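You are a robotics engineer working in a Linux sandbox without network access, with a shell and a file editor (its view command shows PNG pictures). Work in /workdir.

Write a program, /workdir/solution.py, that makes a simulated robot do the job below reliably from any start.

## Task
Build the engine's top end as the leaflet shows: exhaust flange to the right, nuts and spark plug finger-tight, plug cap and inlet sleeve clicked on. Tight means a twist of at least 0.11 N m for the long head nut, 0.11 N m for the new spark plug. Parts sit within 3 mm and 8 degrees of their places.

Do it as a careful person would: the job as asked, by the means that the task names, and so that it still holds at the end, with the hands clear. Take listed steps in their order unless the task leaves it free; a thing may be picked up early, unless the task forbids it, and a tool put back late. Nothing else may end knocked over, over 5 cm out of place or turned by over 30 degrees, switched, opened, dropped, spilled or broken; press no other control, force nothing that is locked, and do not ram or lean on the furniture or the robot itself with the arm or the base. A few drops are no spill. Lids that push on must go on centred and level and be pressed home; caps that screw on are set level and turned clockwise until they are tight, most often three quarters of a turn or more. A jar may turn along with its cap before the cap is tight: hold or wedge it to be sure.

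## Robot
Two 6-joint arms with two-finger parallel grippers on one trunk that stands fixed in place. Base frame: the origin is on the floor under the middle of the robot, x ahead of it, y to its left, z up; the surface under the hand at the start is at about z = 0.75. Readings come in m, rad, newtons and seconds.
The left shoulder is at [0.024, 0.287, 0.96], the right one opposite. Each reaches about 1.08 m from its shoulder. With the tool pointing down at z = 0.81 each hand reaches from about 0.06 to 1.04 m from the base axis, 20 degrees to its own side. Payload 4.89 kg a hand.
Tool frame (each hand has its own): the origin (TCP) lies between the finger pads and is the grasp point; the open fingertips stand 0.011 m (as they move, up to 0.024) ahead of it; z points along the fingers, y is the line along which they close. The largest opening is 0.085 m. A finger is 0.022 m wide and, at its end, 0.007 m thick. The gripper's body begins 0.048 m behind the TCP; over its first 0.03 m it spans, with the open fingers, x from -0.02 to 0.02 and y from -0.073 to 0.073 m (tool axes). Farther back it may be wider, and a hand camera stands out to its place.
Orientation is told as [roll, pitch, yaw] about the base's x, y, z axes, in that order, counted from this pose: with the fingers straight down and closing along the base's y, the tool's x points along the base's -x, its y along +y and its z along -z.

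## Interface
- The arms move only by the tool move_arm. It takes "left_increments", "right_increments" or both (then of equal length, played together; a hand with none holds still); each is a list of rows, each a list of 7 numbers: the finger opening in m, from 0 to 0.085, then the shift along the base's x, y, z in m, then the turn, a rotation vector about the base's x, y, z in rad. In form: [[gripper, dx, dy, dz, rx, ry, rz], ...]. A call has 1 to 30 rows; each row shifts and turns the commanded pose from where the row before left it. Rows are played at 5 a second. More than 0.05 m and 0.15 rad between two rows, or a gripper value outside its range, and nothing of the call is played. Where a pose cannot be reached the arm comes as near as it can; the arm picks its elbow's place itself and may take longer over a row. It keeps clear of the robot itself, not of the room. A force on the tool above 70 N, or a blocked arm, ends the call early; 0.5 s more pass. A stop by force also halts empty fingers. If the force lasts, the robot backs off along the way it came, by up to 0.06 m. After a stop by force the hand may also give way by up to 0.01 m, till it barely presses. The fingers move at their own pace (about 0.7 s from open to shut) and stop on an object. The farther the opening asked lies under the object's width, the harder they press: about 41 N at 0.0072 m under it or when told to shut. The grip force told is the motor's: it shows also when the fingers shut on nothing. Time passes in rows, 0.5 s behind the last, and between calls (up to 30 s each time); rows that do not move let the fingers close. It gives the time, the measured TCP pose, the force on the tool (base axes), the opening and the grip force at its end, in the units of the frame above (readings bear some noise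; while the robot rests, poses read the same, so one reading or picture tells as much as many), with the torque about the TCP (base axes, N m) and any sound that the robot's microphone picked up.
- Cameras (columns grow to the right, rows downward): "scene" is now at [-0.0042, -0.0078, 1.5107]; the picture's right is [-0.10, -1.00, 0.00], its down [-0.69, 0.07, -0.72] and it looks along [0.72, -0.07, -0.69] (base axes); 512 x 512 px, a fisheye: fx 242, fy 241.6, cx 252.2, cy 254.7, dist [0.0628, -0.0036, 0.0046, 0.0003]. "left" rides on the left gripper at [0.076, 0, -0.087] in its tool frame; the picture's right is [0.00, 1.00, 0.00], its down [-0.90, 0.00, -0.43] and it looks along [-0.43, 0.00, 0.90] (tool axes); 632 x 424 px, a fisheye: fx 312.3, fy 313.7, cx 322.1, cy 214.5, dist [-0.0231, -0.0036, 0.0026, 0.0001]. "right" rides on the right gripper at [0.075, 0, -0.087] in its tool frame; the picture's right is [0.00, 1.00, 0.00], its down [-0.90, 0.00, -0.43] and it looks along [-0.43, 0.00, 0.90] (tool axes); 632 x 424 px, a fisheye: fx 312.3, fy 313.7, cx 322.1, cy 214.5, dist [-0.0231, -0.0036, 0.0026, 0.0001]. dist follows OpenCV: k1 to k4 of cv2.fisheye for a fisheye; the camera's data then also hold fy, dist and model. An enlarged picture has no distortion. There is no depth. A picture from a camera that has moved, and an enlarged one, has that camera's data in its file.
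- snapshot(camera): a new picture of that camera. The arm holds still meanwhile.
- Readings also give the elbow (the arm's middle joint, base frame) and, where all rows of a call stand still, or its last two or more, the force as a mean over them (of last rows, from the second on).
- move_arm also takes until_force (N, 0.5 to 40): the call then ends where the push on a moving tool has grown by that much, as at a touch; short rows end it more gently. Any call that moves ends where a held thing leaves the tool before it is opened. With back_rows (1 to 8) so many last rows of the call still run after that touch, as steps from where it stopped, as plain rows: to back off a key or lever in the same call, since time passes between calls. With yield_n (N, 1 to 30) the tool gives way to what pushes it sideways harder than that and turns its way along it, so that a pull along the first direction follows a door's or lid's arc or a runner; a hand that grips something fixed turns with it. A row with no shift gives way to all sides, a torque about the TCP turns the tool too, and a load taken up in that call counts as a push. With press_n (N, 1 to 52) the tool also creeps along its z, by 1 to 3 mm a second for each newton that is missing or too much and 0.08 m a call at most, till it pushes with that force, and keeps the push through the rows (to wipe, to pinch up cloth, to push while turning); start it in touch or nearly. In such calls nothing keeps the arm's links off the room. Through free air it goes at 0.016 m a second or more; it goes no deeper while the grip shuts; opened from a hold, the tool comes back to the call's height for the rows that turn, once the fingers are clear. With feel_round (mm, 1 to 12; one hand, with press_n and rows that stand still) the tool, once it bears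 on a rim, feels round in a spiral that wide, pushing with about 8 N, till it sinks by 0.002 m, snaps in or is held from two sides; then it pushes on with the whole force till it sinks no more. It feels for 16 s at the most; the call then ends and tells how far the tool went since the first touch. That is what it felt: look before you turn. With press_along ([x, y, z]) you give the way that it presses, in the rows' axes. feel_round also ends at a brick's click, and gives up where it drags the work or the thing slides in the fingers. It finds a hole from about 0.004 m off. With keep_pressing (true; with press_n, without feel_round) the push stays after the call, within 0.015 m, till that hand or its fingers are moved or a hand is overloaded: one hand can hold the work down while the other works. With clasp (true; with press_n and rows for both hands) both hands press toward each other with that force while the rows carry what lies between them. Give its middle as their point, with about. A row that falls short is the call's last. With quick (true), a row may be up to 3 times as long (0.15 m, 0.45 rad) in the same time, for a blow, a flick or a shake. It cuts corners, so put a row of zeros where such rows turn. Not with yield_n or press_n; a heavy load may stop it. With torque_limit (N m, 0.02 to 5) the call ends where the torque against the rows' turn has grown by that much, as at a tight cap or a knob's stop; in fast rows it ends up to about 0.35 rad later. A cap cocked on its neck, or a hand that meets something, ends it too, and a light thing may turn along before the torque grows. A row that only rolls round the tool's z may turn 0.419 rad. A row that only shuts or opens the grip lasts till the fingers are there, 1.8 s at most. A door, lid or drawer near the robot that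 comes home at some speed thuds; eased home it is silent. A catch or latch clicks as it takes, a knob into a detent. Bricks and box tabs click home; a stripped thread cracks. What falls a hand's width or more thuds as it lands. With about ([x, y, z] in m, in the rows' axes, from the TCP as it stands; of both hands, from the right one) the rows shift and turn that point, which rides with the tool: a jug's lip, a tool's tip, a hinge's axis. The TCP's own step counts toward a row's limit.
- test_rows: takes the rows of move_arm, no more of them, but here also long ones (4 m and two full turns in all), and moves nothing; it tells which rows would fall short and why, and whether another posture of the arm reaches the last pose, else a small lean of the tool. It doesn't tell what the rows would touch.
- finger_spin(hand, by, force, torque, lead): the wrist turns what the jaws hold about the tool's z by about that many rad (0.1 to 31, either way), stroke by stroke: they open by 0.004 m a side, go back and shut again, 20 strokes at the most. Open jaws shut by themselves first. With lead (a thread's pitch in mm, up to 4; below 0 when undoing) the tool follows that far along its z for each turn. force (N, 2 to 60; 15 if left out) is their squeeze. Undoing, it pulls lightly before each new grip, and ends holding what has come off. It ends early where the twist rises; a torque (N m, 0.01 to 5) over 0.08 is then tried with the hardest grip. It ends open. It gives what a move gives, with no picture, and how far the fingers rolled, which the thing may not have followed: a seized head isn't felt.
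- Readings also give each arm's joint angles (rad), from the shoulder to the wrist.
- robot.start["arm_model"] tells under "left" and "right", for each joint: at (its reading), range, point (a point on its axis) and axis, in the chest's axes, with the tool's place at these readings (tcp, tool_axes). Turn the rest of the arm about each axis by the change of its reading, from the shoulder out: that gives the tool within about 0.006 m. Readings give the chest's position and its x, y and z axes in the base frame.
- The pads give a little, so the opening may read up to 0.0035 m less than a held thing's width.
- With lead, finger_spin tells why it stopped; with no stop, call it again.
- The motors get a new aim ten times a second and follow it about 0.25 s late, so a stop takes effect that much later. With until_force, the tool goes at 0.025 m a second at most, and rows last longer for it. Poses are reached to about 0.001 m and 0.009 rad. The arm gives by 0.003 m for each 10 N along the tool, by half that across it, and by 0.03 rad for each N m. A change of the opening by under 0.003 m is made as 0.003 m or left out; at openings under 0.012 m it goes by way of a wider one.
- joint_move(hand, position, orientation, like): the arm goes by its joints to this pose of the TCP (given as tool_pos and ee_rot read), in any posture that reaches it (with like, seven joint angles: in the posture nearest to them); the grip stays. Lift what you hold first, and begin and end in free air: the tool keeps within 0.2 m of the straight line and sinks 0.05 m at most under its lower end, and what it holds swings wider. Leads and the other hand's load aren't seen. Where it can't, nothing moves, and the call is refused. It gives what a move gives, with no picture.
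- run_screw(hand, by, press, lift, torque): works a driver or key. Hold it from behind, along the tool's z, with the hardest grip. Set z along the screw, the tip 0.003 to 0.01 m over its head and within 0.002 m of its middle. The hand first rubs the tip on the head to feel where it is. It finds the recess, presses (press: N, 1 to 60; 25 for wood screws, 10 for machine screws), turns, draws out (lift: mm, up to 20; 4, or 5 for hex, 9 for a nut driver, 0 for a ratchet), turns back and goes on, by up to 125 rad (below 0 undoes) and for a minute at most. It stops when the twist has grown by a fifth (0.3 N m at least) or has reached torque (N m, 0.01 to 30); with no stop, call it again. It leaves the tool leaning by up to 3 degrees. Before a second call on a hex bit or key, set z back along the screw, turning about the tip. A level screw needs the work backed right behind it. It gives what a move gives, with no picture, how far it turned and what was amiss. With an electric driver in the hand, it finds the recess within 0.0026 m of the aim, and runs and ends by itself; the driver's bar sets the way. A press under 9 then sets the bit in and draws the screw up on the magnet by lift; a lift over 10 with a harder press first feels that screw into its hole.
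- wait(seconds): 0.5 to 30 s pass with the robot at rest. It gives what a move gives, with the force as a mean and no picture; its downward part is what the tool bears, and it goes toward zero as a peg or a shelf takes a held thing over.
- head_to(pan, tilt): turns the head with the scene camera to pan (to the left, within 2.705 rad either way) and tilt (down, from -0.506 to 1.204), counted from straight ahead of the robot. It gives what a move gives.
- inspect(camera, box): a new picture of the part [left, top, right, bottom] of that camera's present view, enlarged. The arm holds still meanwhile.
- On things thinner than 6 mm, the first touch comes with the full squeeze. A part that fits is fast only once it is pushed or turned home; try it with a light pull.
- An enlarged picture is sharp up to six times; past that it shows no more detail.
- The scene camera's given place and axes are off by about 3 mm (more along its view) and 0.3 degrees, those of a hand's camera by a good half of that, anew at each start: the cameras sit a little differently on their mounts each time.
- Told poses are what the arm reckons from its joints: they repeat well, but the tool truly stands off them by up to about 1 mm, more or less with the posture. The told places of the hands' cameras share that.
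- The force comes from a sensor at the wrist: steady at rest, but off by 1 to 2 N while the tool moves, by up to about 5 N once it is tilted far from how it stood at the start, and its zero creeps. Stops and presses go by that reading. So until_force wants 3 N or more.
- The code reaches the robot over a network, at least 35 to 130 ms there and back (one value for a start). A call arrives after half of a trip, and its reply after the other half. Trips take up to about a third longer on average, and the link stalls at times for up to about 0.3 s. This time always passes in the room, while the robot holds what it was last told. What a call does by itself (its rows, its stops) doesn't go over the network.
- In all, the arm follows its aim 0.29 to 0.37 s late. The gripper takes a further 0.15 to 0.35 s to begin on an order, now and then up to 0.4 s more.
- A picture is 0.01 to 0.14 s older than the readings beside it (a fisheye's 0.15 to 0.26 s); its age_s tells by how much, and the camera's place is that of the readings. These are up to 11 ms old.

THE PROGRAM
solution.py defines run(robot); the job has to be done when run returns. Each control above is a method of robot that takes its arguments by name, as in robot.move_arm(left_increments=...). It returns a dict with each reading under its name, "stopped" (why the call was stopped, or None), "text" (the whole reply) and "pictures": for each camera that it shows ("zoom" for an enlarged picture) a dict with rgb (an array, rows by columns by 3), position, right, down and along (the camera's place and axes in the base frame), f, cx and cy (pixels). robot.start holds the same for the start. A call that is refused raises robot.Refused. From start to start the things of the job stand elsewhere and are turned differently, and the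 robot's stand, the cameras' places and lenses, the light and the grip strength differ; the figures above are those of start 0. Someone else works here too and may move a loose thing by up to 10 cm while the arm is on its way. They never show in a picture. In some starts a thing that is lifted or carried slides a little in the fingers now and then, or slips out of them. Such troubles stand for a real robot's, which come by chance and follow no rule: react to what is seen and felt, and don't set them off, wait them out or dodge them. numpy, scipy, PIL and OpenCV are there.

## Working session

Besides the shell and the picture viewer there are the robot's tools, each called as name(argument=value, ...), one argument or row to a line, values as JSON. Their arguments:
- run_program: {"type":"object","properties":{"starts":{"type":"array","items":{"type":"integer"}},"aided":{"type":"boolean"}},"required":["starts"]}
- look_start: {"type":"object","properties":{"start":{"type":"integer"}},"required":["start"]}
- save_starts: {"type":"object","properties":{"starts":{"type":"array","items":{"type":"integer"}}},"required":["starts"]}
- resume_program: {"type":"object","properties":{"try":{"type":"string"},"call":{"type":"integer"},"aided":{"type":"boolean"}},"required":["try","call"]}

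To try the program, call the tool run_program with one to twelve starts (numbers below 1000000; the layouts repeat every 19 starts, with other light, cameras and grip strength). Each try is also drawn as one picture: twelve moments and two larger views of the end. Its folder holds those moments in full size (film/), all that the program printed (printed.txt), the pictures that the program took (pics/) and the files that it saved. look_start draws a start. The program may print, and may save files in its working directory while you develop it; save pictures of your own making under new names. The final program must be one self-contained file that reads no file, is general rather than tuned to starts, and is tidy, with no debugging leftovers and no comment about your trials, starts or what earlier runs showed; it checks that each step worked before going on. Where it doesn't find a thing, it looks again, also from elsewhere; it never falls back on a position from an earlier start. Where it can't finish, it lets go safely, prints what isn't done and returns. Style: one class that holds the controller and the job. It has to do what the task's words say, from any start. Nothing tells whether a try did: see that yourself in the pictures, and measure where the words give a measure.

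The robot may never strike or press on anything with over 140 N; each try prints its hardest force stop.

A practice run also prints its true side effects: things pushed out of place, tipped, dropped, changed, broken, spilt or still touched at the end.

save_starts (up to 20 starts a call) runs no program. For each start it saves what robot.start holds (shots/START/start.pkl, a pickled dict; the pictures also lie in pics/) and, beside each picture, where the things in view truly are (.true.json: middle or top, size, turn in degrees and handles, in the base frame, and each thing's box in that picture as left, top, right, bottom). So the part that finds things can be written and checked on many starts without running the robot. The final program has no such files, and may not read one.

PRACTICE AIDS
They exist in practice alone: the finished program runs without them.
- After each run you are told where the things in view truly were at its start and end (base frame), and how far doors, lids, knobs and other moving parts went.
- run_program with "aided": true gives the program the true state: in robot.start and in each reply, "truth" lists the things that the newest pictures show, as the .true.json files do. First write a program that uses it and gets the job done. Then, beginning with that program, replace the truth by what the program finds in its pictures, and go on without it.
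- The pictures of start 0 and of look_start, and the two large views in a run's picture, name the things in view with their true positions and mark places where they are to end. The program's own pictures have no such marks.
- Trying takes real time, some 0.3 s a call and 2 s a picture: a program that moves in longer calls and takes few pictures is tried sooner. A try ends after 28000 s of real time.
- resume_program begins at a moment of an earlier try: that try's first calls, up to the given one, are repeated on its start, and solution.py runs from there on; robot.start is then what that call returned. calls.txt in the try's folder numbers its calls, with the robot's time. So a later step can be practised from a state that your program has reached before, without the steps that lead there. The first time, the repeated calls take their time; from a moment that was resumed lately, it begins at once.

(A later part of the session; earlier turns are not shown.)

```bash
cd /workdir; cat src/c1_kinds.py
```

```text
# ---------------------------------------------------------------- the parts, in millimetres
# A shape gives its edges as seen from an eye, tells which points lie inside it, and lists the
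# boxes (low corner, high corner, rounding) that it fills.

def square(half):
    return [(a * half, b * half) for a, b in QUARTERS]


def hexagon(flat):
    return [flat / np.cos(np.pi / 6) * heading(np.pi / 6 + k * np.pi / 3)[:2] for k in range(6)]


def stud_holes(radius, z, shade=0):
    return np.vstack([ring(radius, z, x, y, shade, 16) for x, y in square(32.5)])


def post(radius, low, high, x=0.0, y=0.0):
    return (x - radius, y - radius, low), (x + radius, y + radius, high), radius


def slab(half, low, high):
    return (-half, -half, low), (half, half, high), 10


def turned_shape(sections, bore=0.0, depth=np.inf, mouth=None):
    """Sections (top, radius, is a hexagon) stacked along z, bored from a mouth at the bottom to a depth."""
    tops = np.array([section[0] for section in sections], float)
    height = tops[-1]

    def edges(eye):
        found = [ring(radius, z) for radius, z in ((mouth or bore, 0), (bore, height)) if bore and z < depth]
        for low, (high, radius, six) in zip([0, *tops], sections):
            count = int(2 + (high - low) / 1.5)
            if six:
                found += [outline(hexagon(radius), z, count=5) for z in (low, high)]
                found += [line([*corner, low], [*corner, high], count=count) for corner in hexagon(radius)]
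            else:
                found += [ring(radius, z, count=int(20 + 2 * radius)) for z in (low, high)]
                found += [flanks(eye, radius, low, high, count=count)]
        return np.vstack(found)

    def inside(points):
        radius, six = np.array(sections, float)[np.minimum(np.searchsorted(tops, points[:, 2]), len(tops) - 1), 1:].T
        out = np.hypot(points[:, 0], points[:, 1])
        flat = abs(points @ np.transpose([heading(k * np.pi / 3) for k in range(3)])).max(1)
        return ((np.where(six, flat, out) < radius - 0.15) & (abs(points[:, 2] - height / 2) < height / 2 - 0.15)
                & ((out > bore + 0.15) | (points[:, 2] > depth) | (bore == 0)))

    return dict(edges=edges, inside=inside, solids=[post(radius * (1.155 if six else 1), low, high)
                                                    for low, (high, radius, six) in zip([0, *tops], sections)])


def polished(shape, cone):
    """A tube whose sides mirror their surroundings: from within cone of its axis only the nearer end shows."""
    def edges(eye):
        found = shape["edges"](eye)
        if abs(unit(eye)[2]) < np.cos(cone):
            return found
        return found[found[:, 2] == (found[:, 2].max() if eye[2] > 0 else 0)]

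    return {**shape, "edges": edges}


def gasket_shape(bore, hole):
    found = np.vstack([outline(square(45), 1.5, count=20, trim=12), ring(bore, 1.5, count=64), stud_holes(hole, 1.5)])
    return dict(edges=lambda eye: found, inside=lambda points: points[:, 2] < 0, solids=[slab(45, 0, 1.5)])


def barrel_shape():
    found = np.vstack([outline(square(45), 70, -1, 20, trim=12), ring(28.5, 69, shade=1, count=64), stud_holes(6.05, 70, 1)])
    return dict(edges=lambda eye: found, inside=lambda points: points[:, 2] < 0,
                solids=[slab(52, 0, 65), slab(45, 0, 70), ((40, -18, 15), (66, 18, 52), 0)])


def head_shape():
    fins = [(x, y, 16.5) for x in (-15, -7.5, 0, 7.5, 15) for y in (-33.5, 33.5)]
    fins += [(side * x, 0, 15.3) for x in (20, 27.3, 34.6, 42, 49.3) for side in (-1, 1)]
    found = np.vstack([outline(square(52), 12, count=20, trim=15), stud_holes(4.6, 15, 1), stud_holes(10.2, 15),
                       ring(7.4, 18, shade=1), ring(12.7, 18),
                       *[line([x + side * 1.2, y - half, 30], [x + side * 1.2, y + half, 30], count=3)
                         for x, y, half in fins for side in (-1, 1)]])
    middle, half = np.array([(x, y) for x, y, _ in fins]), np.array([(1.1, half) for _, _, half in fins])

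    def inside(points):
        return (points[:, 2] < 29.8) & (abs(points[:, None, :2] - middle) < half).all(-1).any(-1)

    groups = [((x - wide, y - long, 0), (x + wide, y + long, 30), 0) for side in (-1, 1)
              for x, y, wide, long in ((0, side * 33.5, 16.2, 16.5), (side * 34.65, 0, 15.85, 15.3))]
    return dict(edges=lambda eye: found, inside=inside, solids=[slab(52, 0, 11.5), *groups])


def engine_shape():
    fixed = np.vstack([outline([(77.8, 95.7), (-107.6, 95.7), (-107.6, -95.7), (77.8, -95.7)], 3.6, count=24),
                       outline(square(46), 48, -1, 16, trim=12), ring(25.65, 110, shade=-1, count=48),
                       ring(11.1, 53.4, -82, shade=1), ring(13.6, 53.4, -82), stud_holes(3, 153)])

    def inside(points):
        x, y, z = points.T
        return ((np.hypot(x, y) < 26) & (z < 109)) | ((abs(x) < 60) & (abs(y) < 50) & (z < 40)) | (
            (np.hypot(x + 82, y) < 17) & (z < 50))

    solids = [((-108, -96, 0), (78, 96, 3.6), 0), ((-57, -86, 0), (-34, 86, 17), 0), ((34, -86, 0), (57, 86, 17), 0),
              ((-102, -22, 0), (0, 22, 42), 0), ((-65, -55, 0), (65, 55, 36), 0), slab(46, 0, 48),
              post(13.6, 0, 53.4, -82), post(27.5, 0, 110), *[post(4, 0, 153, x, y) for x, y in square(32.5)]]
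    return dict(edges=lambda eye: np.vstack([fixed, *[flanks(eye, 3.95, low, high, x, y, shade) for x, y in square(32.5)
                                                     for low, high, shade in ((100, 135, 1), (141, 151, 0))]]),
                inside=inside, solids=solids)


# ---------------------------------------------------------------- grips

def pinch(point, width, yaw=0.0, lean=0.0, cant=0.0, cost=0.0):
    """A grip: the tool in the part's frame, with the middle of the fingertips at a point."""
    tips = downward(np.array(point) * MM, yaw, lean) @ frame(axes=turn([cant, 0, 0]))
    return SimpleNamespace(tool=tips @ frame([0, 0, -tip_reach(width * MM)]), width=width * MM, cost=cost + abs(lean) + abs(cant))


def top_grips(depth, width, yaws=(0.0,), x=0.0, y=0.0, leans=(0, -0.12, 0.12, -0.25, 0.25), cants=(0,), cost=0.0):
    """Grips from above whose lowest finger corner stands at the height depth."""
    return [pinch((x, y, depth + 11 * abs(np.sin(lean))), width, yaw, lean, cant, cost)
            for yaw, lean, cant in itertools.product(yaws, leans, cants)]


def side_grips(length, lies_at, *places):
    """Grips on a part that lies on its side. Those that lean towards its top can stand it up;
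    the others, and those on its two ends, serve to take it out of a tight place."""
    def depth(slant):
        return min(lies_at - 0.9 - 11 * abs(np.sin(slant)), 7)

    grips = []
    for rank, (along, width) in enumerate(places):
        grips += [pinch((-depth(slant), 0, along), width, np.pi, slant - np.pi / 2, cost=rank) for slant in (0.44, 0.52, 0.0, -0.3, -0.5)]
        grips += [pinch((-2, 0, along), width, np.pi, -np.pi / 2, cost=rank + 0.3)]
    for side, aside in itertools.product((-1, 1), (0, -6, 6)):
        grip = pinch((aside, 0, -depth(0)), length, cost=3 + abs(aside) / 20)
        grip.tool = frame([0, 0, length / 2 * MM], np.array([[0, 0, 1], [side, 0, 0], [0, side, 0]])) @ grip.tool
        grips.append(grip)
    return grips


def moved(grip, aside, deeper=0.0):
    """The grip with the tool shifted along its own x and z."""
    grip.tool = grip.tool @ frame(np.array([aside, 0, deeper]) * MM)
    return grip


def corner_grips(width, yaws=(0.0,), x=0.0):
    """Steep grips for a thin part that lies on the bench: only the corners of the pads get low enough beside it."""
    return [moved(pinch((x, 0, 0), width, yaw, lean, cost=cost), 11.8) for yaw in yaws for lean, cost in ((-0.8, 0), (-0.65, 0.6))]


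def web_grips(bore):
    """Grips on a gasket's web, with one finger in the bore."""
    inner = np.sqrt(bore ** 2 - 11 ** 2)
    return [grip for aside in (0, -3, 3) for grip in
            top_grips(-6, 45 - inner, SIDEWAYS, -(45 + inner) / 2, aside, (0,) if aside else (0, -0.15, 0.15),
                      (0, -0.11, 0.11, -0.2, 0.2), abs(aside) / 3)] + corner_grips(45 - bore, SIDEWAYS, -(45 + bore) / 2)


def rim_grips():
    """Grips across a washer, with the fingers mostly to one side of it. The steep ones suit a washer that leans."""
    return [moved(pinch((0, 0, 1.2), 19, 0, lean), aside, 4.2)
            for aside in (-7, 7) for lean in (0, -0.12, 0.12, -0.35, 0.35, -0.65, 0.65)] + corner_grips(19)


def wall_grips():
    return [grip for k in range(4) for grip in
            top_grips(61, 25.7, np.add(SIDEWAYS, k * np.pi / 2), *(39.15 * heading(k * np.pi / 2)[:2]))]


def kind(name, shape, grips, count=1, period=0.0, lies=None, reversible=False, squeeze=12.0, spare=4.0, pokes=(), hue=None):
    """A sort of part.

    It looks the same after a turn by period (0: any turn). If it can lie on its side, lies is the height
    of its axis, followed by where along it to grip and its width there, the best place first. A grip still
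    holds if taken higher by spare. pokes are ways to press on it with the fingertips. hue is a tone axis
    and the least amount by which the part outdoes steel along it.
    """
    low, high = np.min([s[0] for s in shape["solids"]], 0) * MM, np.max([s[1] for s in shape["solids"]], 0) * MM
    return SimpleNamespace(name=name, grips=grips, count=count, period=period, reversible=reversible, pokes=pokes, hue=hue,
                           side_grips=lies and side_grips(high[2] / MM, *lies), lies_at=lies and lies[0] * MM, squeeze=squeeze * MM,
                           spare=spare * MM, low=low, high=high, height=high[2], radius=np.hypot(high[0], high[2] / 2), **shape)


SIDEWAYS = (-np.pi / 2, np.pi / 2)
ENGINE = kind("engine", engine_shape(), [], period=2 * np.pi)
DOWEL = kind("hollow dowel", polished(turned_shape([(16, 5.6, False)], 4.4), 0.72),
             top_grips(2.5, 11.5, leans=(-0.45, -0.55)) + top_grips(5, 11.5, leans=[0], cost=1),
             2, lies=(5.75, (11, 11.5)), reversible=True)
FOOT_GASKET = kind("green foot gasket", gasket_shape(29.3, 6.2), web_grips(29.3), period=np.pi / 2, squeeze=3, spare=7,
                   pokes=[pinch((47, 0, 2), 0, 0, lean) for lean in (0.25, 0.35)], hue=(1, 0.13))
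BARREL = kind("cylinder barrel", barrel_shape(), wall_grips(), period=2 * np.pi)
FLANGE = kind("exhaust flange", turned_shape([(10.3, 13.5, False), (14.3, 17.9, False)]), [])
HEAD_GASKET = kind("copper head gasket", gasket_shape(28.8, 4.5), web_grips(28.8), period=np.pi / 2, squeeze=7, spare=7, hue=(0, 0.4))
HEAD = kind("cylinder head", head_shape(), top_grips(18, 32.4, SIDEWAYS, y=30) + top_grips(18, 30.6, (0, np.pi), x=31, cost=0.1),
            period=np.pi)
WASHER = kind("head washer", turned_shape([(2.4, 9.5, False)], 4.6), rim_grips(), 4, squeeze=3.5)
NUT = kind("long head nut", polished(turned_shape([(24, 6.5, True)], 4.2), 0.33), top_grips(14.5, 13, [np.pi / 2], leans=[0]),
           4, period=np.pi / 3, lies=(6.5, (12, 15)), reversible=True)
PLUG = kind("new spark plug", turned_shape([(12, 7, False), (17, 10, False), (27, 10.5, True), (59, 5.9, False), (66, 3, False)]),
            top_grips(31, 11.8, [np.pi / 2], leans=[0]), period=np.pi / 3, lies=(10.5, (42, 11.8), (21, 24)))
CAP = kind("red plug cap", turned_shape([(35, 10, False), (46, 5.5, False)], 6.3, 30), top_grips(14, 20), lies=(10, (20, 20)), squeeze=8,
           pokes=top_grips(46, 0, leans=(0, -0.06, 0.06)))
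SLEEVE = kind("inlet sleeve", turned_shape([(top, 18.4 if top < 13 else 17.3, False) for top in (2.7, 9, 12, 21.7, 28, 32)], 12.9, mouth=15.7),
              top_grips(13, 35), lies=(18.4, (16, 35)), squeeze=4, pokes=top_grips(32, 23, leans=(0, -0.06, 0.06)))
KINDS = [DOWEL, FOOT_GASKET, BARREL, HEAD_GASKET, HEAD, WASHER, NUT, PLUG, CAP, SLEEVE]

# The bench, the walls, the shelves and the holders that are fixed beside the engine, in its frame.
GASKET_RACK = (-144, 290, 0), (85, 378, 3)
WASHER_RAIL = (-143, -156, 0), (35, -142, 12)
PLUG_BLOCK = (-134, -361, 0), (-94, -321, 20)
BENCH = (-192, -660, -50), (410, 452, 0)
BOARDS = [GASKET_RACK, ((-143, -164, 0), (35, -134, 3)), ENGINE.solids[0][:2]]
HOLDERS = [*BOARDS[:2], ((-144, 308, 0), (85, 316, 12)), ((-144, 352, 0), (85, 360, 12)), WASHER_RAIL, PLUG_BLOCK]
WALLS = [((-600, -775, -750), (600, -675, 1500)), ((430, -700, -750), (530, 1200, 1500)), ((-35, 460, -750), (450, 1500, 1500))]


# ---------------------------------------------------------------- the leaflet

def step(sort, place, height, entry=153, let_go=None, free=None, yaw=0.0, finish="set", guide=ENGINE):
    """A part's seat in the engine's frame.

    Its bottom first meets its guide at the height entry. The hand goes no lower with it than let_go.
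    If it is to be screwed or clicked on, it first has to sink to the height free without force.
    """
    sunk = free or let_go or height
    return SimpleNamespace(kind=sort, pose=upright(np.array([*place, height]) * MM, yaw), finish=finish, guide=guide,
                           entry=(entry - height) * MM, let_go=((let_go or height) - height) * MM, free=(sunk - height) * MM,
                           beyond=(sunk - height if finish == "click" else 0 if let_go else 3) * MM)


MIDDLE, STUDS = (0, 0), square(32.5)
LEAFLET = [step(DOWEL, STUDS[1], 48), step(DOWEL, STUDS[3], 48),
           step(FOOT_GASKET, MIDDLE, 48, let_go=118),
           step(BARREL, MIDDLE, 49.5, yaw=-np.pi / 2),
           step(HEAD_GASKET, MIDDLE, 119.5, let_go=127.5),
           step(HEAD, MIDDLE, 121, let_go=131, yaw=np.pi / 2),
           *[step(WASHER, stud, 136, let_go=149.5) for stud in STUDS],
           *[step(NUT, STUDS[k], 138.4, free=150, finish="screw") for k in (0, 2, 1, 3)],
           step(PLUG, MIDDLE, 128, entry=139, free=136, finish="screw", guide=HEAD),
           step(CAP, MIDDLE, 168, entry=194, free=180, finish="click", guide=PLUG),
           step(SLEEVE, (-82, 0), 44, entry=53.4, free=50, finish="click")]


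def seat_for(sort):
    return next(seat for seat in LEAFLET if seat.kind is sort)


# ---------------------------------------------------------------- measuring parts

def middle_of(sort, pose):
    return carry(pose, [0, 0, sort.height / 2])


def solids(sort, pose):
    return [box(pose, *solid) for solid in sort.solids]


def is_large(sort):
    return sort.high[0] > 0.04


def is_lying(pose):
    return bool(abs(pose[2, 2]) < 0.7)


def is_upright(pose):
    return bool(pose[2, 2] >= 0.7)


def is_home(seat, pose):
    miss = (pose - seat.pose)[:3, 3]
    twist = wrap(yaw_of(pose) - yaw_of(seat.pose), seat.kind.period) if is_large(seat.kind) else 0
    return (np.linalg.norm(miss[:2]) < 2.5 * MM and abs(miss[2]) < (2.6 if seat.finish == "set" else 4) * MM
            and angle_between(pose[:3, 2], UP) < 0.09 and abs(twist) < 0.12)


def end_for_end(sort, pose):
    return pose @ frame([0, 0, sort.height], turn([np.pi, 0, 0]))


def likenesses(sort, pose):
    """The poses in which a part looks as it does in this one."""
    if is_lying(pose):
        return [pose, end_for_end(sort, pose)][:1 + sort.reversible]
    return [pose @ upright((0, 0, 0), yaw) for yaw in np.arange(0, 6.28, sort.period or np.pi / 12)]


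def quarter_turns(pose):
    return [pose @ upright((0, 0, 0), k * np.pi / 2) for k in range(4)]


def mistakable(sort, pose):
    """The poses of a part that a plan view hardly tells from this one."""
    if sort is WASHER and pose[2, 2] < 0.99:
        hinge, foot = unit(swing(UP, pose[:3, 2])), pose[:3, 3] - sort.high[0] * np.hypot(*pose[:2, 2]) * UP
        return [frame(foot + sort.high[0] * np.sin(tilt) * UP, turn(hinge * tilt)) for tilt in (0, 0.25, 0.5, 0.7)]
    return [pose, end_for_end(sort, pose)] if sort is SLEEVE else quarter_turns(pose)[:1 + (sort is HEAD)]


def leanings(sort, pose, eye):
    """Poses in which a large part, propped on something, would look from an eye much as it does lying level."""
    mark = 0.7 * sort.height
    at = carry(pose, [0, 0, mark])
    for tilt, way, level in itertools.product((0.18, 0.33, 0.48), degrees(0, 360, 45), mistakable(sort, pose)):
        axes = turn(heading(way) * tilt) @ level[:3, :3]
        rise = 1.1 * sort.high[1] * np.sin(tilt) - mark * (1 - np.cos(tilt))
        yield frame(at + (eye - at) * rise / (eye - at)[2] - mark * axes[:, 2], axes)


def load_balls(held):
    """A held part as balls in the tool frame."""
    low, high = held.kind.low, held.kind.high
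    radius = min(0.012, (high - low).min() / 2)
    lines = [np.linspace(a + radius, b - radius, int((b - a) / 0.02) + 2) for a, b in zip(low, high)]
    points = carry(held.grip, list(itertools.product(*lines)))
    return np.column_stack([points, np.full(len(points), radius)])


def seen_edges(sort, pose, view, screens=()):
    """A part's edges, in its own frame, that neither itself, the fingers nor other boxes hide."""
    eye = carry(inverse(pose), view.pose[:3, 3])
    edges = sort.edges(eye / MM) * [MM, MM, MM, 1, 1, 1, 1]
    edges = unhidden(edges, eye, lambda points: sort.inside(points / MM))
    return edges[~hidden(carry(pose, edges[:, :3]), view.pose[:3, 3], [*screens, *view.fingers])]


def nudged(pose, values, axes, pivot):
    """A pose shifted along and turned about the given axes, the turn being about pivot."""
    spin = turn(axes @ values[3:6])
    return frame(pivot + spin @ (pose[:3, 3] - pivot) + axes @ values[:3], spin @ pose[:3, :3])


def fit_part(sort, pose, views, spread, axes=np.eye(3), screens=()):
    """The pose of a part that suits the pictures best, and how well. spread: three shifts, three turns."""
    spread = np.array(spread, float)
    for share in (1, 0.6, 0.3):
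        seen = [(view, seen_edges(sort, pose, view, screens)) for view in views]
        seen = [(view, edges[in_picture(view, carry(pose, edges[:, :3]))]) for view, edges in seen]
        seen = [(view, edges) for view, edges in seen if len(edges) > 12]
        if not seen:
            return pose, 0.0
        start, pivot = pose, middle_of(sort, pose)

        def scene(values):
            return [(view, placed(nudged(start, values, axes, pivot), edges)) for view, edges in seen]

        values, quality = fit_edges(scene, share * spread, (0.7, 0.5, 0.4), sweep=share > 0.5)
        pose = nudged(start, values, axes, pivot)
    return pose, quality


def flange_side(pose, view):
    """A barrel's pose, turned by quarters to where a picture shows its exhaust flange, and by what margin."""
    shown = [(fit_part(FLANGE, way @ lying([52 * MM, 0, 34 * MM], 0), [view], [0.5 * MM] * 3 + [0] * 3, screens=solids(BARREL, way)[:2])[1], way)
             for way in quarter_turns(pose)]
    shown.sort(key=lambda side: -side[0])
    return shown[0][1], shown[0][0] - shown[1][0]
```

```bash
cd /workdir; cat src/d_control.py; cat src/f_plan.py
```

```text
class TopEndBuilder:
    """Drives the two arms and does the job."""

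    def __init__(self, robot):
        self.robot = robot
        self.reading = robot.start
        self.arms = {hand: self.read_arm(hand) for hand in HANDS}
        self.engine = self.sheet = None
        self.fixtures = []
        self.loose = []
        self.fitted = []
        self.mishaps = []
        self.last_seen = None
        self.delivered = self.snapped = False

    # ------------------------------------------------------------ readings and arm geometry

    def read_arm(self, hand):
        model = self.reading["arm_model"][hand]
        point, across = np.array(model["point"]), np.array(model["axis"][1])
        wrist = point[5] + np.array(model["axis"][5]) * ((point[6] - point[5]) @ model["axis"][5])
        picture = self.reading["pictures"][hand]
        view = make_view(picture)
        return SimpleNamespace(
            base=point[0] + self.reading["chest position"], side=(point[0] - point[5]) @ across,
            upper=np.linalg.norm(np.cross(point[3] - point[0], across)),
            fore=np.linalg.norm(np.cross(point[4] - point[3], across)),
            knuckle=np.linalg.norm(wrist - point[5]), length=np.linalg.norm(wrist - model["tcp"]),
            aim=self.tool(hand), opening=WIDE_OPEN, span=0.0, held=None, engine=None,
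            lens=view, mount=inverse(self.tool(hand)) @ view.pose, correction=frame())

    def tool(self, hand):
        axes = Rotation.from_euler("xyz", self.reading[hand + "_ee_rot"]).as_matrix() @ np.diag([-1.0, 1.0, -1.0])
        return frame(self.reading[hand + "_tool_pos"], axes)

    def gap(self, hand):
        return self.reading[hand + "_finger_gap"]

    def force(self, hand):
        return np.array(self.reading[hand + "_force"])

    def is_squeezing(self, hand):
        return self.reading[hand + "_finger_force"] > 0.8

    def wrist_axes(self, hand, position, along):
        """The wrist's middle, the elbow's axis and the axis about which the tool swings."""
        arm = self.arms[hand]
        wrist = position - arm.length * along
        out = wrist[:2] - arm.base[:2]
        bearing = np.arctan2(out[1], out[0]) + np.arcsin(np.clip(arm.side / np.linalg.norm(out), -1, 1))
        across = heading(bearing + np.pi / 2)
        return wrist, across, unit(np.cross(along, across))

    def roll(self, hand, pose):
        """The turn of the last joint at a tool pose."""
        _, _, hinge = self.wrist_axes(hand, pose[:3, 3], pose[:3, 2])
        return float(np.arctan2(-pose[:3, 1] @ hinge, -pose[:3, 0] @ hinge))

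    def rolled(self, hand, position, along, roll):
        """The tool pose with this place, direction and turn of the last joint."""
        _, _, hinge = self.wrist_axes(hand, position, along)
        x = turn(-along * roll) @ -hinge
        return frame(position, np.column_stack([x, np.cross(along, x), along]))

    def spare_reach(self, hand, pose):
        """How much farther the arm could stretch at a tool pose."""
        arm = self.arms[hand]
        wrist, across, hinge = self.wrist_axes(hand, pose[:3, 3], pose[:3, 2])
        return arm.upper + arm.fore - np.linalg.norm(wrist - arm.knuckle * hinge + arm.side * across - arm.base)

    def pulled_in(self, hand, pose, spare=0.015):
        """The pose, shifted towards the arm's base as far as it takes to reach it."""
        inward = unit((self.arms[hand].base - pose[:3, 3]) * [1, 1, 0])
        for _ in range(60):
            if self.spare_reach(hand, pose) >= spare:
                break
            pose = shifted(pose, 5 * MM * inward)
        return pose

    def arm_balls(self, hand, pose):
        """Wrist and forearm as balls in the base frame; None where the pose is out of reach."""
        arm = self.arms[hand]
        wrist, across, hinge = self.wrist_axes(hand, pose[:3, 3], pose[:3, 2])
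        knuckle = wrist - arm.knuckle * hinge
        end = knuckle + arm.side * across
        span = np.linalg.norm(end - arm.base)
        awkward = pose[2, 2] > -0.25 or abs(pose[:3, 2] @ across) > 0.9 or pose[:3, 2] @ np.cross(across, UP) < -0.62
        if awkward or not 0.2 < span < arm.upper + arm.fore - 0.003 or abs(self.roll(hand, pose)) > ROLL_LIMIT:
            return None
        reach = (end - arm.base) / span
        foot = (span ** 2 + arm.upper ** 2 - arm.fore ** 2) / (2 * span)
        elbow = arm.base + foot * reach + np.sqrt(arm.upper ** 2 - foot ** 2) * np.cross(reach, across)
        return np.array([[*wrist, 0.058], [*knuckle, 0.07], [*(knuckle + end) / 2, 0.06],
                         *[[*(end + share * (elbow - end)), 0.075] for share in (0, 0.15, 0.3, 0.5, 0.75, 1)]])

    def room(self, hand, pose, boxes, opening=None, load=None):
        """How far arm, hand and load (balls in the tool frame) keep from the boxes; -1 if out of reach."""
        limbs = self.arm_balls(hand, pose)
        if limbs is None:
            return -1.0
        balls = hand_balls(self.arms[hand].opening if opening is None else opening)
        if load is not None:
            balls = np.vstack([balls, load])
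        return clearance(np.vstack([limbs, np.column_stack([carry(pose, balls[:, :3]), balls[:, 3]])]), boxes)

    # ------------------------------------------------------------ moving

    def play(self, hand, poses, **options):
        """Play tool poses as rows. Gives the reason if the arm was stopped early."""
        arm = self.arms[hand]
        for first in range(0, len(poses), 30):
            chain = [arm.aim, *poses[first:first + 30]]
            rows = [[arm.opening, *(b[:3, 3] - a[:3, 3]).tolist(), *turn_between(a[:3, :3], b[:3, :3]).tolist()]
                    for a, b in zip(chain, chain[1:])]
            self.reading = self.robot.move_arm(**{hand + "_increments": rows}, **options)
            arm.aim = chain[-1]
            self.snapped |= bool(re.search("heard:.*(snap|click)", self.reading["text"]))
            if self.reading["stopped"] or "press_n" in options:
                arm.aim = self.tool(hand)
            if self.reading["stopped"]:
                return self.reading["stopped"]
        return None

    def path(self, hand, start, goal, pace=0.04):
        """Poses along a straight line, eased at both ends, with the last joint inside its range."""
        tip = swing(start[:3, 2], goal[:3, 2])
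        first, last = self.roll(hand, start), self.roll(hand, goal)
        shift = goal[:3, 3] - start[:3, 3]
        count = int(max(1, 1.5 * np.linalg.norm(shift) / pace, 1.5 * (np.linalg.norm(tip) + abs(last - first)) / 0.14))
        while True:
            shares = np.linspace(0, 1, count + 2)[1:]
            poses = [self.rolled(hand, start[:3, 3] + s * shift, turn(s * tip) @ start[:3, 2], first + s * (last - first))
                     for s in shares ** 2 * (3 - 2 * shares)]
            if all(np.linalg.norm(turn_between(a[:3, :3], b[:3, :3])) < 0.148 for a, b in zip([start, *poses], poses)):
                return poses
            count += 1 + count // 8

    def glide(self, hand, *goals, pace=0.04):
        """Go through the goals in straight lines and come to rest."""
        arm = self.arms[hand]
        poses = [arm.aim]
        for goal in goals:
            poses += self.path(hand, poses[-1], goal, pace)
        for _ in range(3):
            stopped = self.play(hand, poses[1:] + [poses[-1]])
            if stopped is None:
                return self.arrive(hand)
            if "left the tool" not in stopped or (arm.held is not None and not self.is_holding(hand)):
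                break
            poses = [arm.aim, *poses[np.argmin([np.linalg.norm(pose - arm.aim) for pose in poses]):]]
        raise Setback(f"the {hand} arm {stopped}")

    def arrive(self, hand):
        """After a free move: give way if the hand bears on something, else take up what it has fallen short."""
        arm, push = self.arms[hand], self.force(hand)
        if np.linalg.norm(push) > PRESSING:
            self.play(hand, [shifted(arm.aim, (0.5 * MM * push + 5 * MM * unit(push)) * k / 4) for k in (1, 2, 3, 4, 4)])
            arm.aim = self.tool(hand)
            raise Setback(f"the {hand} hand has come up against something")
        if np.linalg.norm((self.tool(hand) - arm.aim)[:3, 3]) > 1.5 * MM and np.linalg.norm(push) < 3:
            arm.aim = frame(self.tool(hand)[:3, 3], arm.aim[:3, :3])

    def ways(self, hand, goal):
        """Lists of stops that lead to a goal, by rising cost: for height, and for taking a load near the bench's edge."""
        arm = self.arms[hand]
        start, found = arm.aim, []

        def lack(pose):
            return max(EDGE_MARGIN - self.inside_edge((pose @ arm.held.grip)[:3, 3]), 0) if arm.held else 0

        for rise, spare, detour, inward in itertools.product(np.arange(0, 0.33, 0.025), (0.015, 0.09), (None, 0.0, 0.08), {0, lack(start)}):
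            height = min(start[2, 3], goal[2, 3]) + rise
            raised = [self.pulled_in(hand, shifted(pose, [by, 0, height - pose[2, 3]]), spare) if height > pose[2, 3] + 0.003 else pose
                      for pose, by in ((start, inward), (goal, 0))]
            if detour is not None:
                raised.insert(1, self.pulled_in(hand, frame((raised[0] + raised[1])[:3, 3] / 2 - [detour, 0, 0], start[:3, :3]), spare))
            stops = [pose for pose, before in zip([*raised, goal], [start, *raised]) if pose is not before]
            found.append((rise + 25 * max(map(lack, stops[:-1]), default=0) ** 2, stops))
        return sorted(found, key=lambda way: way[0])

    def route(self, hand, goal):
        """The stops of the way to a goal that is best for cost and for room, or None if there is no clear one."""
        arm = self.arms[hand]
        start, boxes = arm.aim, self.obstacles()
        load = None if arm.held is None else load_balls(arm.held)
        ends = [(pose[:3, 3], self.room(hand, pose, boxes, load=load)) for pose in (start, goal)]
        if ends[1][1] < -1.5 * MM:
            return None

        def surplus(pose):
            if np.allclose(pose, start, atol=0.008):
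                return 0.0
            wanted = min(0.02, *[max(room, -0.01) + 0.3 * np.linalg.norm(pose[:3, 3] - at) for at, room in ends]) - 2 * MM
            room = self.room(hand, pose, boxes, load=load)
            return room - wanted if room > min(2 * MM, *[room for _, room in ends]) - 2 * MM else -1.0

        best = -0.06, None
        for cost, stops in self.ways(hand, goal):
            merit = -0.03 * cost
            for pose in (pose for a, b in zip([start, *stops], stops) for pose in self.path(hand, a, b, 0.02)):
                if merit <= best[0]:
                    break
                merit = min(merit, surplus(pose) - 0.03 * cost)
            if merit > best[0]:
                best = merit, stops
        return best[1]

    def travel(self, hand, goal):
        stops = self.route(hand, goal)
        if stops is None:
            raise Setback(f"no clear way for the {hand} hand")
        self.glide(hand, *stops, pace=0.045 if self.arms[hand].held is None else 0.03)

    def settle(self, hand, goal):
        """Reach a pose closely. The arm ignores very small steps, so each correction comes from above."""
        arm = self.arms[hand]
        self.glide(hand, goal, pace=0.015)
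        for _ in range(3):
            miss = goal[:3, 3] - self.tool(hand)[:3, 3]
            twist = turn_between(self.tool(hand)[:3, :3], goal[:3, :3])
            if np.linalg.norm(miss[:2]) < 0.3 * MM and abs(miss[2]) < 0.6 * MM and np.linalg.norm(twist) < 0.005:
                return
            arm.aim = frame(goal[:3, 3] - 0.8 * miss, turn(-0.8 * twist) @ goal[:3, :3])
            self.play(hand, [shifted(goal, 3 * MM * UP), goal, goal])

    def feel(self, hand, by, force, step=2 * MM):
        """Shift the tool until the push on it grows by force. Tells whether it was stopped."""
        start, count = self.arms[hand].aim, int(np.ceil(np.linalg.norm(by) / step))
        return self.play(hand, [shifted(start, np.asarray(by) * k / count) for k in range(1, count + 1)], until_force=force) is not None

    def set_jaws(self, hand, opening):
        arm = self.arms[hand]
        arm.opening = float(np.clip(opening, 0, WIDE_OPEN))
        for _ in range(3):
            if self.play(hand, [arm.aim] * 3) is None:
                break

    def parking(self, hand):
        return downward([0.42, 0.8 * self.arms[hand].base[1], BENCH_HEIGHT + 0.33], np.pi)

    def is_parked(self, hand):
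        return np.allclose(self.arms[hand].aim, self.parking(hand), atol=0.01)

    def park(self, hand):
        if not self.is_parked(hand):
            self.travel(hand, self.parking(hand))

    def take_over(self, hand):
        """Clear the bench for one hand by parking the other."""
        self.park(HANDS[1 - HANDS.index(hand)])

    # ------------------------------------------------------------ taking pictures

    def camera(self, hand, pose):
        """The hand's camera as it would be at a tool pose."""
        arm = self.arms[hand]
        return SimpleNamespace(**{**vars(arm.lens), "pose": pose @ arm.mount @ arm.correction})

    def look(self, hand, point, radius):
        """An enlarged picture of the surroundings of a point, from where the hand stands."""
        arm, tool = self.arms[hand], self.tool(hand)
        lens = self.camera(hand, tool)
        middle = project(lens, point)
        half = max(lens.focal[0] * np.arctan(radius / np.linalg.norm(point - lens.pose[:3, 3])), 45)
        size = np.array(lens.image.shape[1::-1])
        low = np.clip(middle - half, 0, size - 60)
        high = np.clip(middle + half, low + 60, size)
        view = make_view(self.robot.inspect(camera=hand, box=[int(v) for v in (*low, *high)])["pictures"]["zoom"])
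        told = frame(view.pose[:3, 3], (tool @ arm.mount)[:3, :3])
        view.lens, view.tool = told @ arm.correction, told @ inverse(arm.mount)
        view.pose = view.lens @ inverse(told) @ view.pose
        view.fingers = finger_boxes(view.tool, self.gap(hand))
        return view

    def viewpoint(self, hand, point, distance, slant=0.15, side=None):
        """A tool pose from which the camera sees a point freely, about slant off the vertical.

        side is the wished heading from the point to the camera.
        """
        arm, boxes = self.arms[hand], self.obstacles()
        tall = [b for b in boxes if box_distances(point[None], [b])[0, 0] > 0.02]
        wish = yaw_of(arm.aim) if side is None else side
        options = itertools.product(wish + np.radians([0, 30, -30, 60, -60, 90, -90, 135, -135, 180]),
                                    slant + np.array([0, 0.2, 0.4]), (0, -0.25, 0.25, 0.5), (1, 1.3))
        costs = lambda o: abs(o[0] - wish) * (0.15 if side is None else 0.6) + 2 * (o[1] - slant) + abs(o[2]) + o[3]
        for yaw, off, lean, farther in sorted(options, key=costs):
            if not -0.02 < off - lean < 0.56:
                continue
            eye = point + distance * farther * (np.cos(off) * UP + np.sin(off) * heading(yaw))
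            pose = downward((0, 0, 0), yaw, lean)
            pose = shifted(pose, eye - (pose @ arm.mount)[:3, 3])
            sight = point + np.outer(np.linspace(0.05, 1, 20), eye - point)
            if self.room(hand, pose, boxes) > 0.015 and box_distances(sight, tall).min() > 0.008:
                return pose
        return None

    def look_from_above(self, hand, point, radius, distance, slant=0.15, side=None):
        pose = self.viewpoint(hand, point, distance, slant, side)
        if pose is None:
            return None
        self.take_over(hand)
        self.travel(hand, pose)
        return self.look(hand, point, radius)

    # ------------------------------------------------------------ choosing hand and grip

    def station_cost(self, hand, tool, opening, rise, boxes):
        """How awkward it is to work at a tool pose and come to it from rise above; inf if it cannot be done."""
        raised = shifted(tool, rise * UP)
        if self.room(hand, tool, boxes[:1], opening) < -MM or self.room(hand, raised, boxes, opening) < 2 * MM:
            return np.inf
        room = self.room(hand, tool, boxes[1:], opening)
        if room < -0.5 * MM:
            return np.inf
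        spare = min(self.spare_reach(hand, tool), self.spare_reach(hand, raised))
        return (0.5 * np.exp(-room / (6 * MM)) + 0.6 * np.exp(-spare / 0.015)
                + 0.03 * abs(self.roll(hand, tool)) + 0.5 * max(abs(self.roll(hand, tool)) - 2.5, 0))

    def picks(self, part):
        """The ways to take hold of a part."""
        sort, boxes, found = part.kind, self.obstacles(but=part), []
        for hand, grip in itertools.product(HANDS, sort.grips if is_upright(part.pose) else sort.side_grips):
            rises = [(pose, self.headroom(pose @ grip.tool, grip.width)) for pose in likenesses(sort, part.pose)]
            grasps = [(pose, shifted(pose @ grip.tool, rise * UP), rise / sort.spare) for pose, rise in rises if rise < sort.spare]
            for play in (PICK_PLAY, PICK_PLAY / 2):
                costs = [(self.station_cost(hand, grasp, grip.width + play, 0.03, boxes) + 2 * shallow
                          + 2 * max(angle_between(grasp[:3, 2], -UP) - 0.6, 0), pose, grasp) for pose, grasp, shallow in grasps]
                cost, start, grasp = min(costs, key=lambda pick: pick[0], default=(np.inf, None, None))
                if cost < np.inf and self.room(hand, grasp, boxes[1:], grip.width) > -0.5 * MM:
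                    cost += grip.cost + 0.3 * (play < PICK_PLAY) + 0.3 * (self.arms[hand].base[1] * (start - self.engine)[1, 3] < 0)
                    cost += sum(0.3 * (move.grip is grip and move.hand == hand) + 0.3 * np.allclose(move.part.pose, part.pose, atol=0.05)
                                for move in self.mishaps)
                    found.append(SimpleNamespace(cost=cost, part=part, hand=hand, grip=grip, start=start, opening=grip.width + play))
                    break
        return found

    def moves(self, picks, goals, rise):
        """The ways to bring a part, taken in one of these ways, to one of the goal poses; the easiest first."""
        boxes, found = self.obstacles(but=picks[0].part) if picks else [], []
        for pick, goal in itertools.product(picks, goals):
            cost = self.station_cost(pick.hand, goal @ pick.grip.tool, pick.grip.width + RELEASE_PLAY, rise, boxes)
            if cost < np.inf:
                found.append(SimpleNamespace(**{**vars(pick), "cost": pick.cost + cost}, goal=goal, fits=False))
        return sorted(found, key=lambda move: move.cost)

    def headroom(self, tool, width):
        """How much a grasp has to be raised to keep the fingertips off the bench and the boards on it."""
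        tips = carry(inverse(self.engine) @ tool, [[x, side * (width / 2 + out), tip_reach(width)] for x in np.linspace(-0.011, 0.011, 5)
                                                   for side in (-1, 1) for out in (0, PICK_PLAY / 2 + 7 * MM)])
        low, high = np.array(BOARDS).transpose(1, 0, 2) * MM
        over = ((tips[:, None] > low - MM) & (tips[:, None] < high + MM))[..., :2].all(-1)
        return max(((over * high[:, 2]).max(1) + 0.3 * MM - tips[:, 2]).max(), 0)

    def fitting_move(self, part, seat):
        """The easiest way to take a part straight to its seat, or None. At full stretch a nut may lean a little."""
        picks = self.picks(part) if is_upright(part.pose) else []
        for lean in (0, 0.02, 0.04)[:1 + 2 * (seat.finish == "screw")]:
            place = shifted(self.engine @ seat.pose, seat.let_go * UP)
            goals = [frame(place[:3, 3], turn([0, -lean, 0]) @ pose[:3, :3]) for pose in likenesses(part.kind, place)]
            for move in self.moves(picks, goals, seat.entry - seat.let_go + 6 * MM):
                move.fits = True
                return move
        return None

    def free_spots(self, part):
        """Places on the bench with room round them and well inside its edge, the handiest first."""
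        spots = carry(self.engine, [(x, y, 0) for x in np.arange(-0.15, 0.13, 0.02) for y in np.arange(-0.46, 0.26, 0.02)])
        inside = self.inside_edge(spots) - part.kind.high[0]
        room = box_distances(spots + 2 * MM * UP, self.obstacles(but=part)[1:]).min(1) - part.kind.high[0] * 1.3
        way = sum(np.linalg.norm(spots - pose[:3, 3], axis=1) for pose in (part.pose, self.engine))
        order = np.argsort(0.5 * way + 0.3 * inside - 5 * np.minimum(room, 0.045) - 4 * np.minimum(inside, 0.07))
        chosen = []
        for spot in spots[order][(room[order] > 0.012) & (inside[order] > 0.01)]:
            if all(np.linalg.norm(spot - other) > 0.05 for other in chosen):
                chosen.append(spot)
        return chosen[:14]

    def staging_move(self, part, seat, lay=True):
        """A way to set a part down so that it can be taken to its seat from there, or None."""
        sort, picks, yaws = part.kind, self.picks(part), degrees(0, 360, 15)
        spots = self.free_spots(part) if picks else []
        for spot in spots:
            for move in self.moves(picks, [upright(spot, yaw) for yaw in yaws], 0.03)[:1 + 20 * (sort.period > 2)]:
                if self.fitting_move(SimpleNamespace(kind=sort, pose=move.goal, was=getattr(part, "was", part)), seat):
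                    return move
        for spot in spots[:5] if lay and not is_upright(part.pose) else []:
            goals = [lying(spot + sort.lies_at * UP - heading(yaw) * sort.height / 2, yaw) for yaw in yaws[::2]]
            for move in self.moves(picks, goals, 0.03)[:3]:
                if self.staging_move(SimpleNamespace(kind=sort, pose=move.goal, was=part), seat, False):
                    return move
        return None

    def next_move(self, parts, seat):
        """The best next move with one of these parts on the way to a seat, or None."""
        direct = [move for move in (self.fitting_move(part, seat) for part in parts) if move]
        if direct:
            return min(direct, key=lambda move: move.cost)
        parts = sorted(parts, key=lambda part: min([pick.cost for pick in self.picks(part)], default=np.inf))
        for lay, part in itertools.product((False, True), parts):
            move = self.staging_move(part, seat, lay)
            if move:
                return move
        return None

    def clearing_move(self, parts):
        """A move that takes away a close neighbour of one of these parts, or None."""
        gaps = [(box_distances(middle_of(part.kind, part.pose)[None], solids(other.kind, other.pose)).min() - part.kind.radius, other)
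                for part in parts for other in self.loose if other.kind is not part.kind and other.kind.height > 5 * MM]
        for gap, other in sorted(gaps, key=lambda pair: pair[0])[:3]:
            move = gap < 0.035 and self.staging_move(other, seat_for(other.kind))
            if move:
                return move
        return None
```

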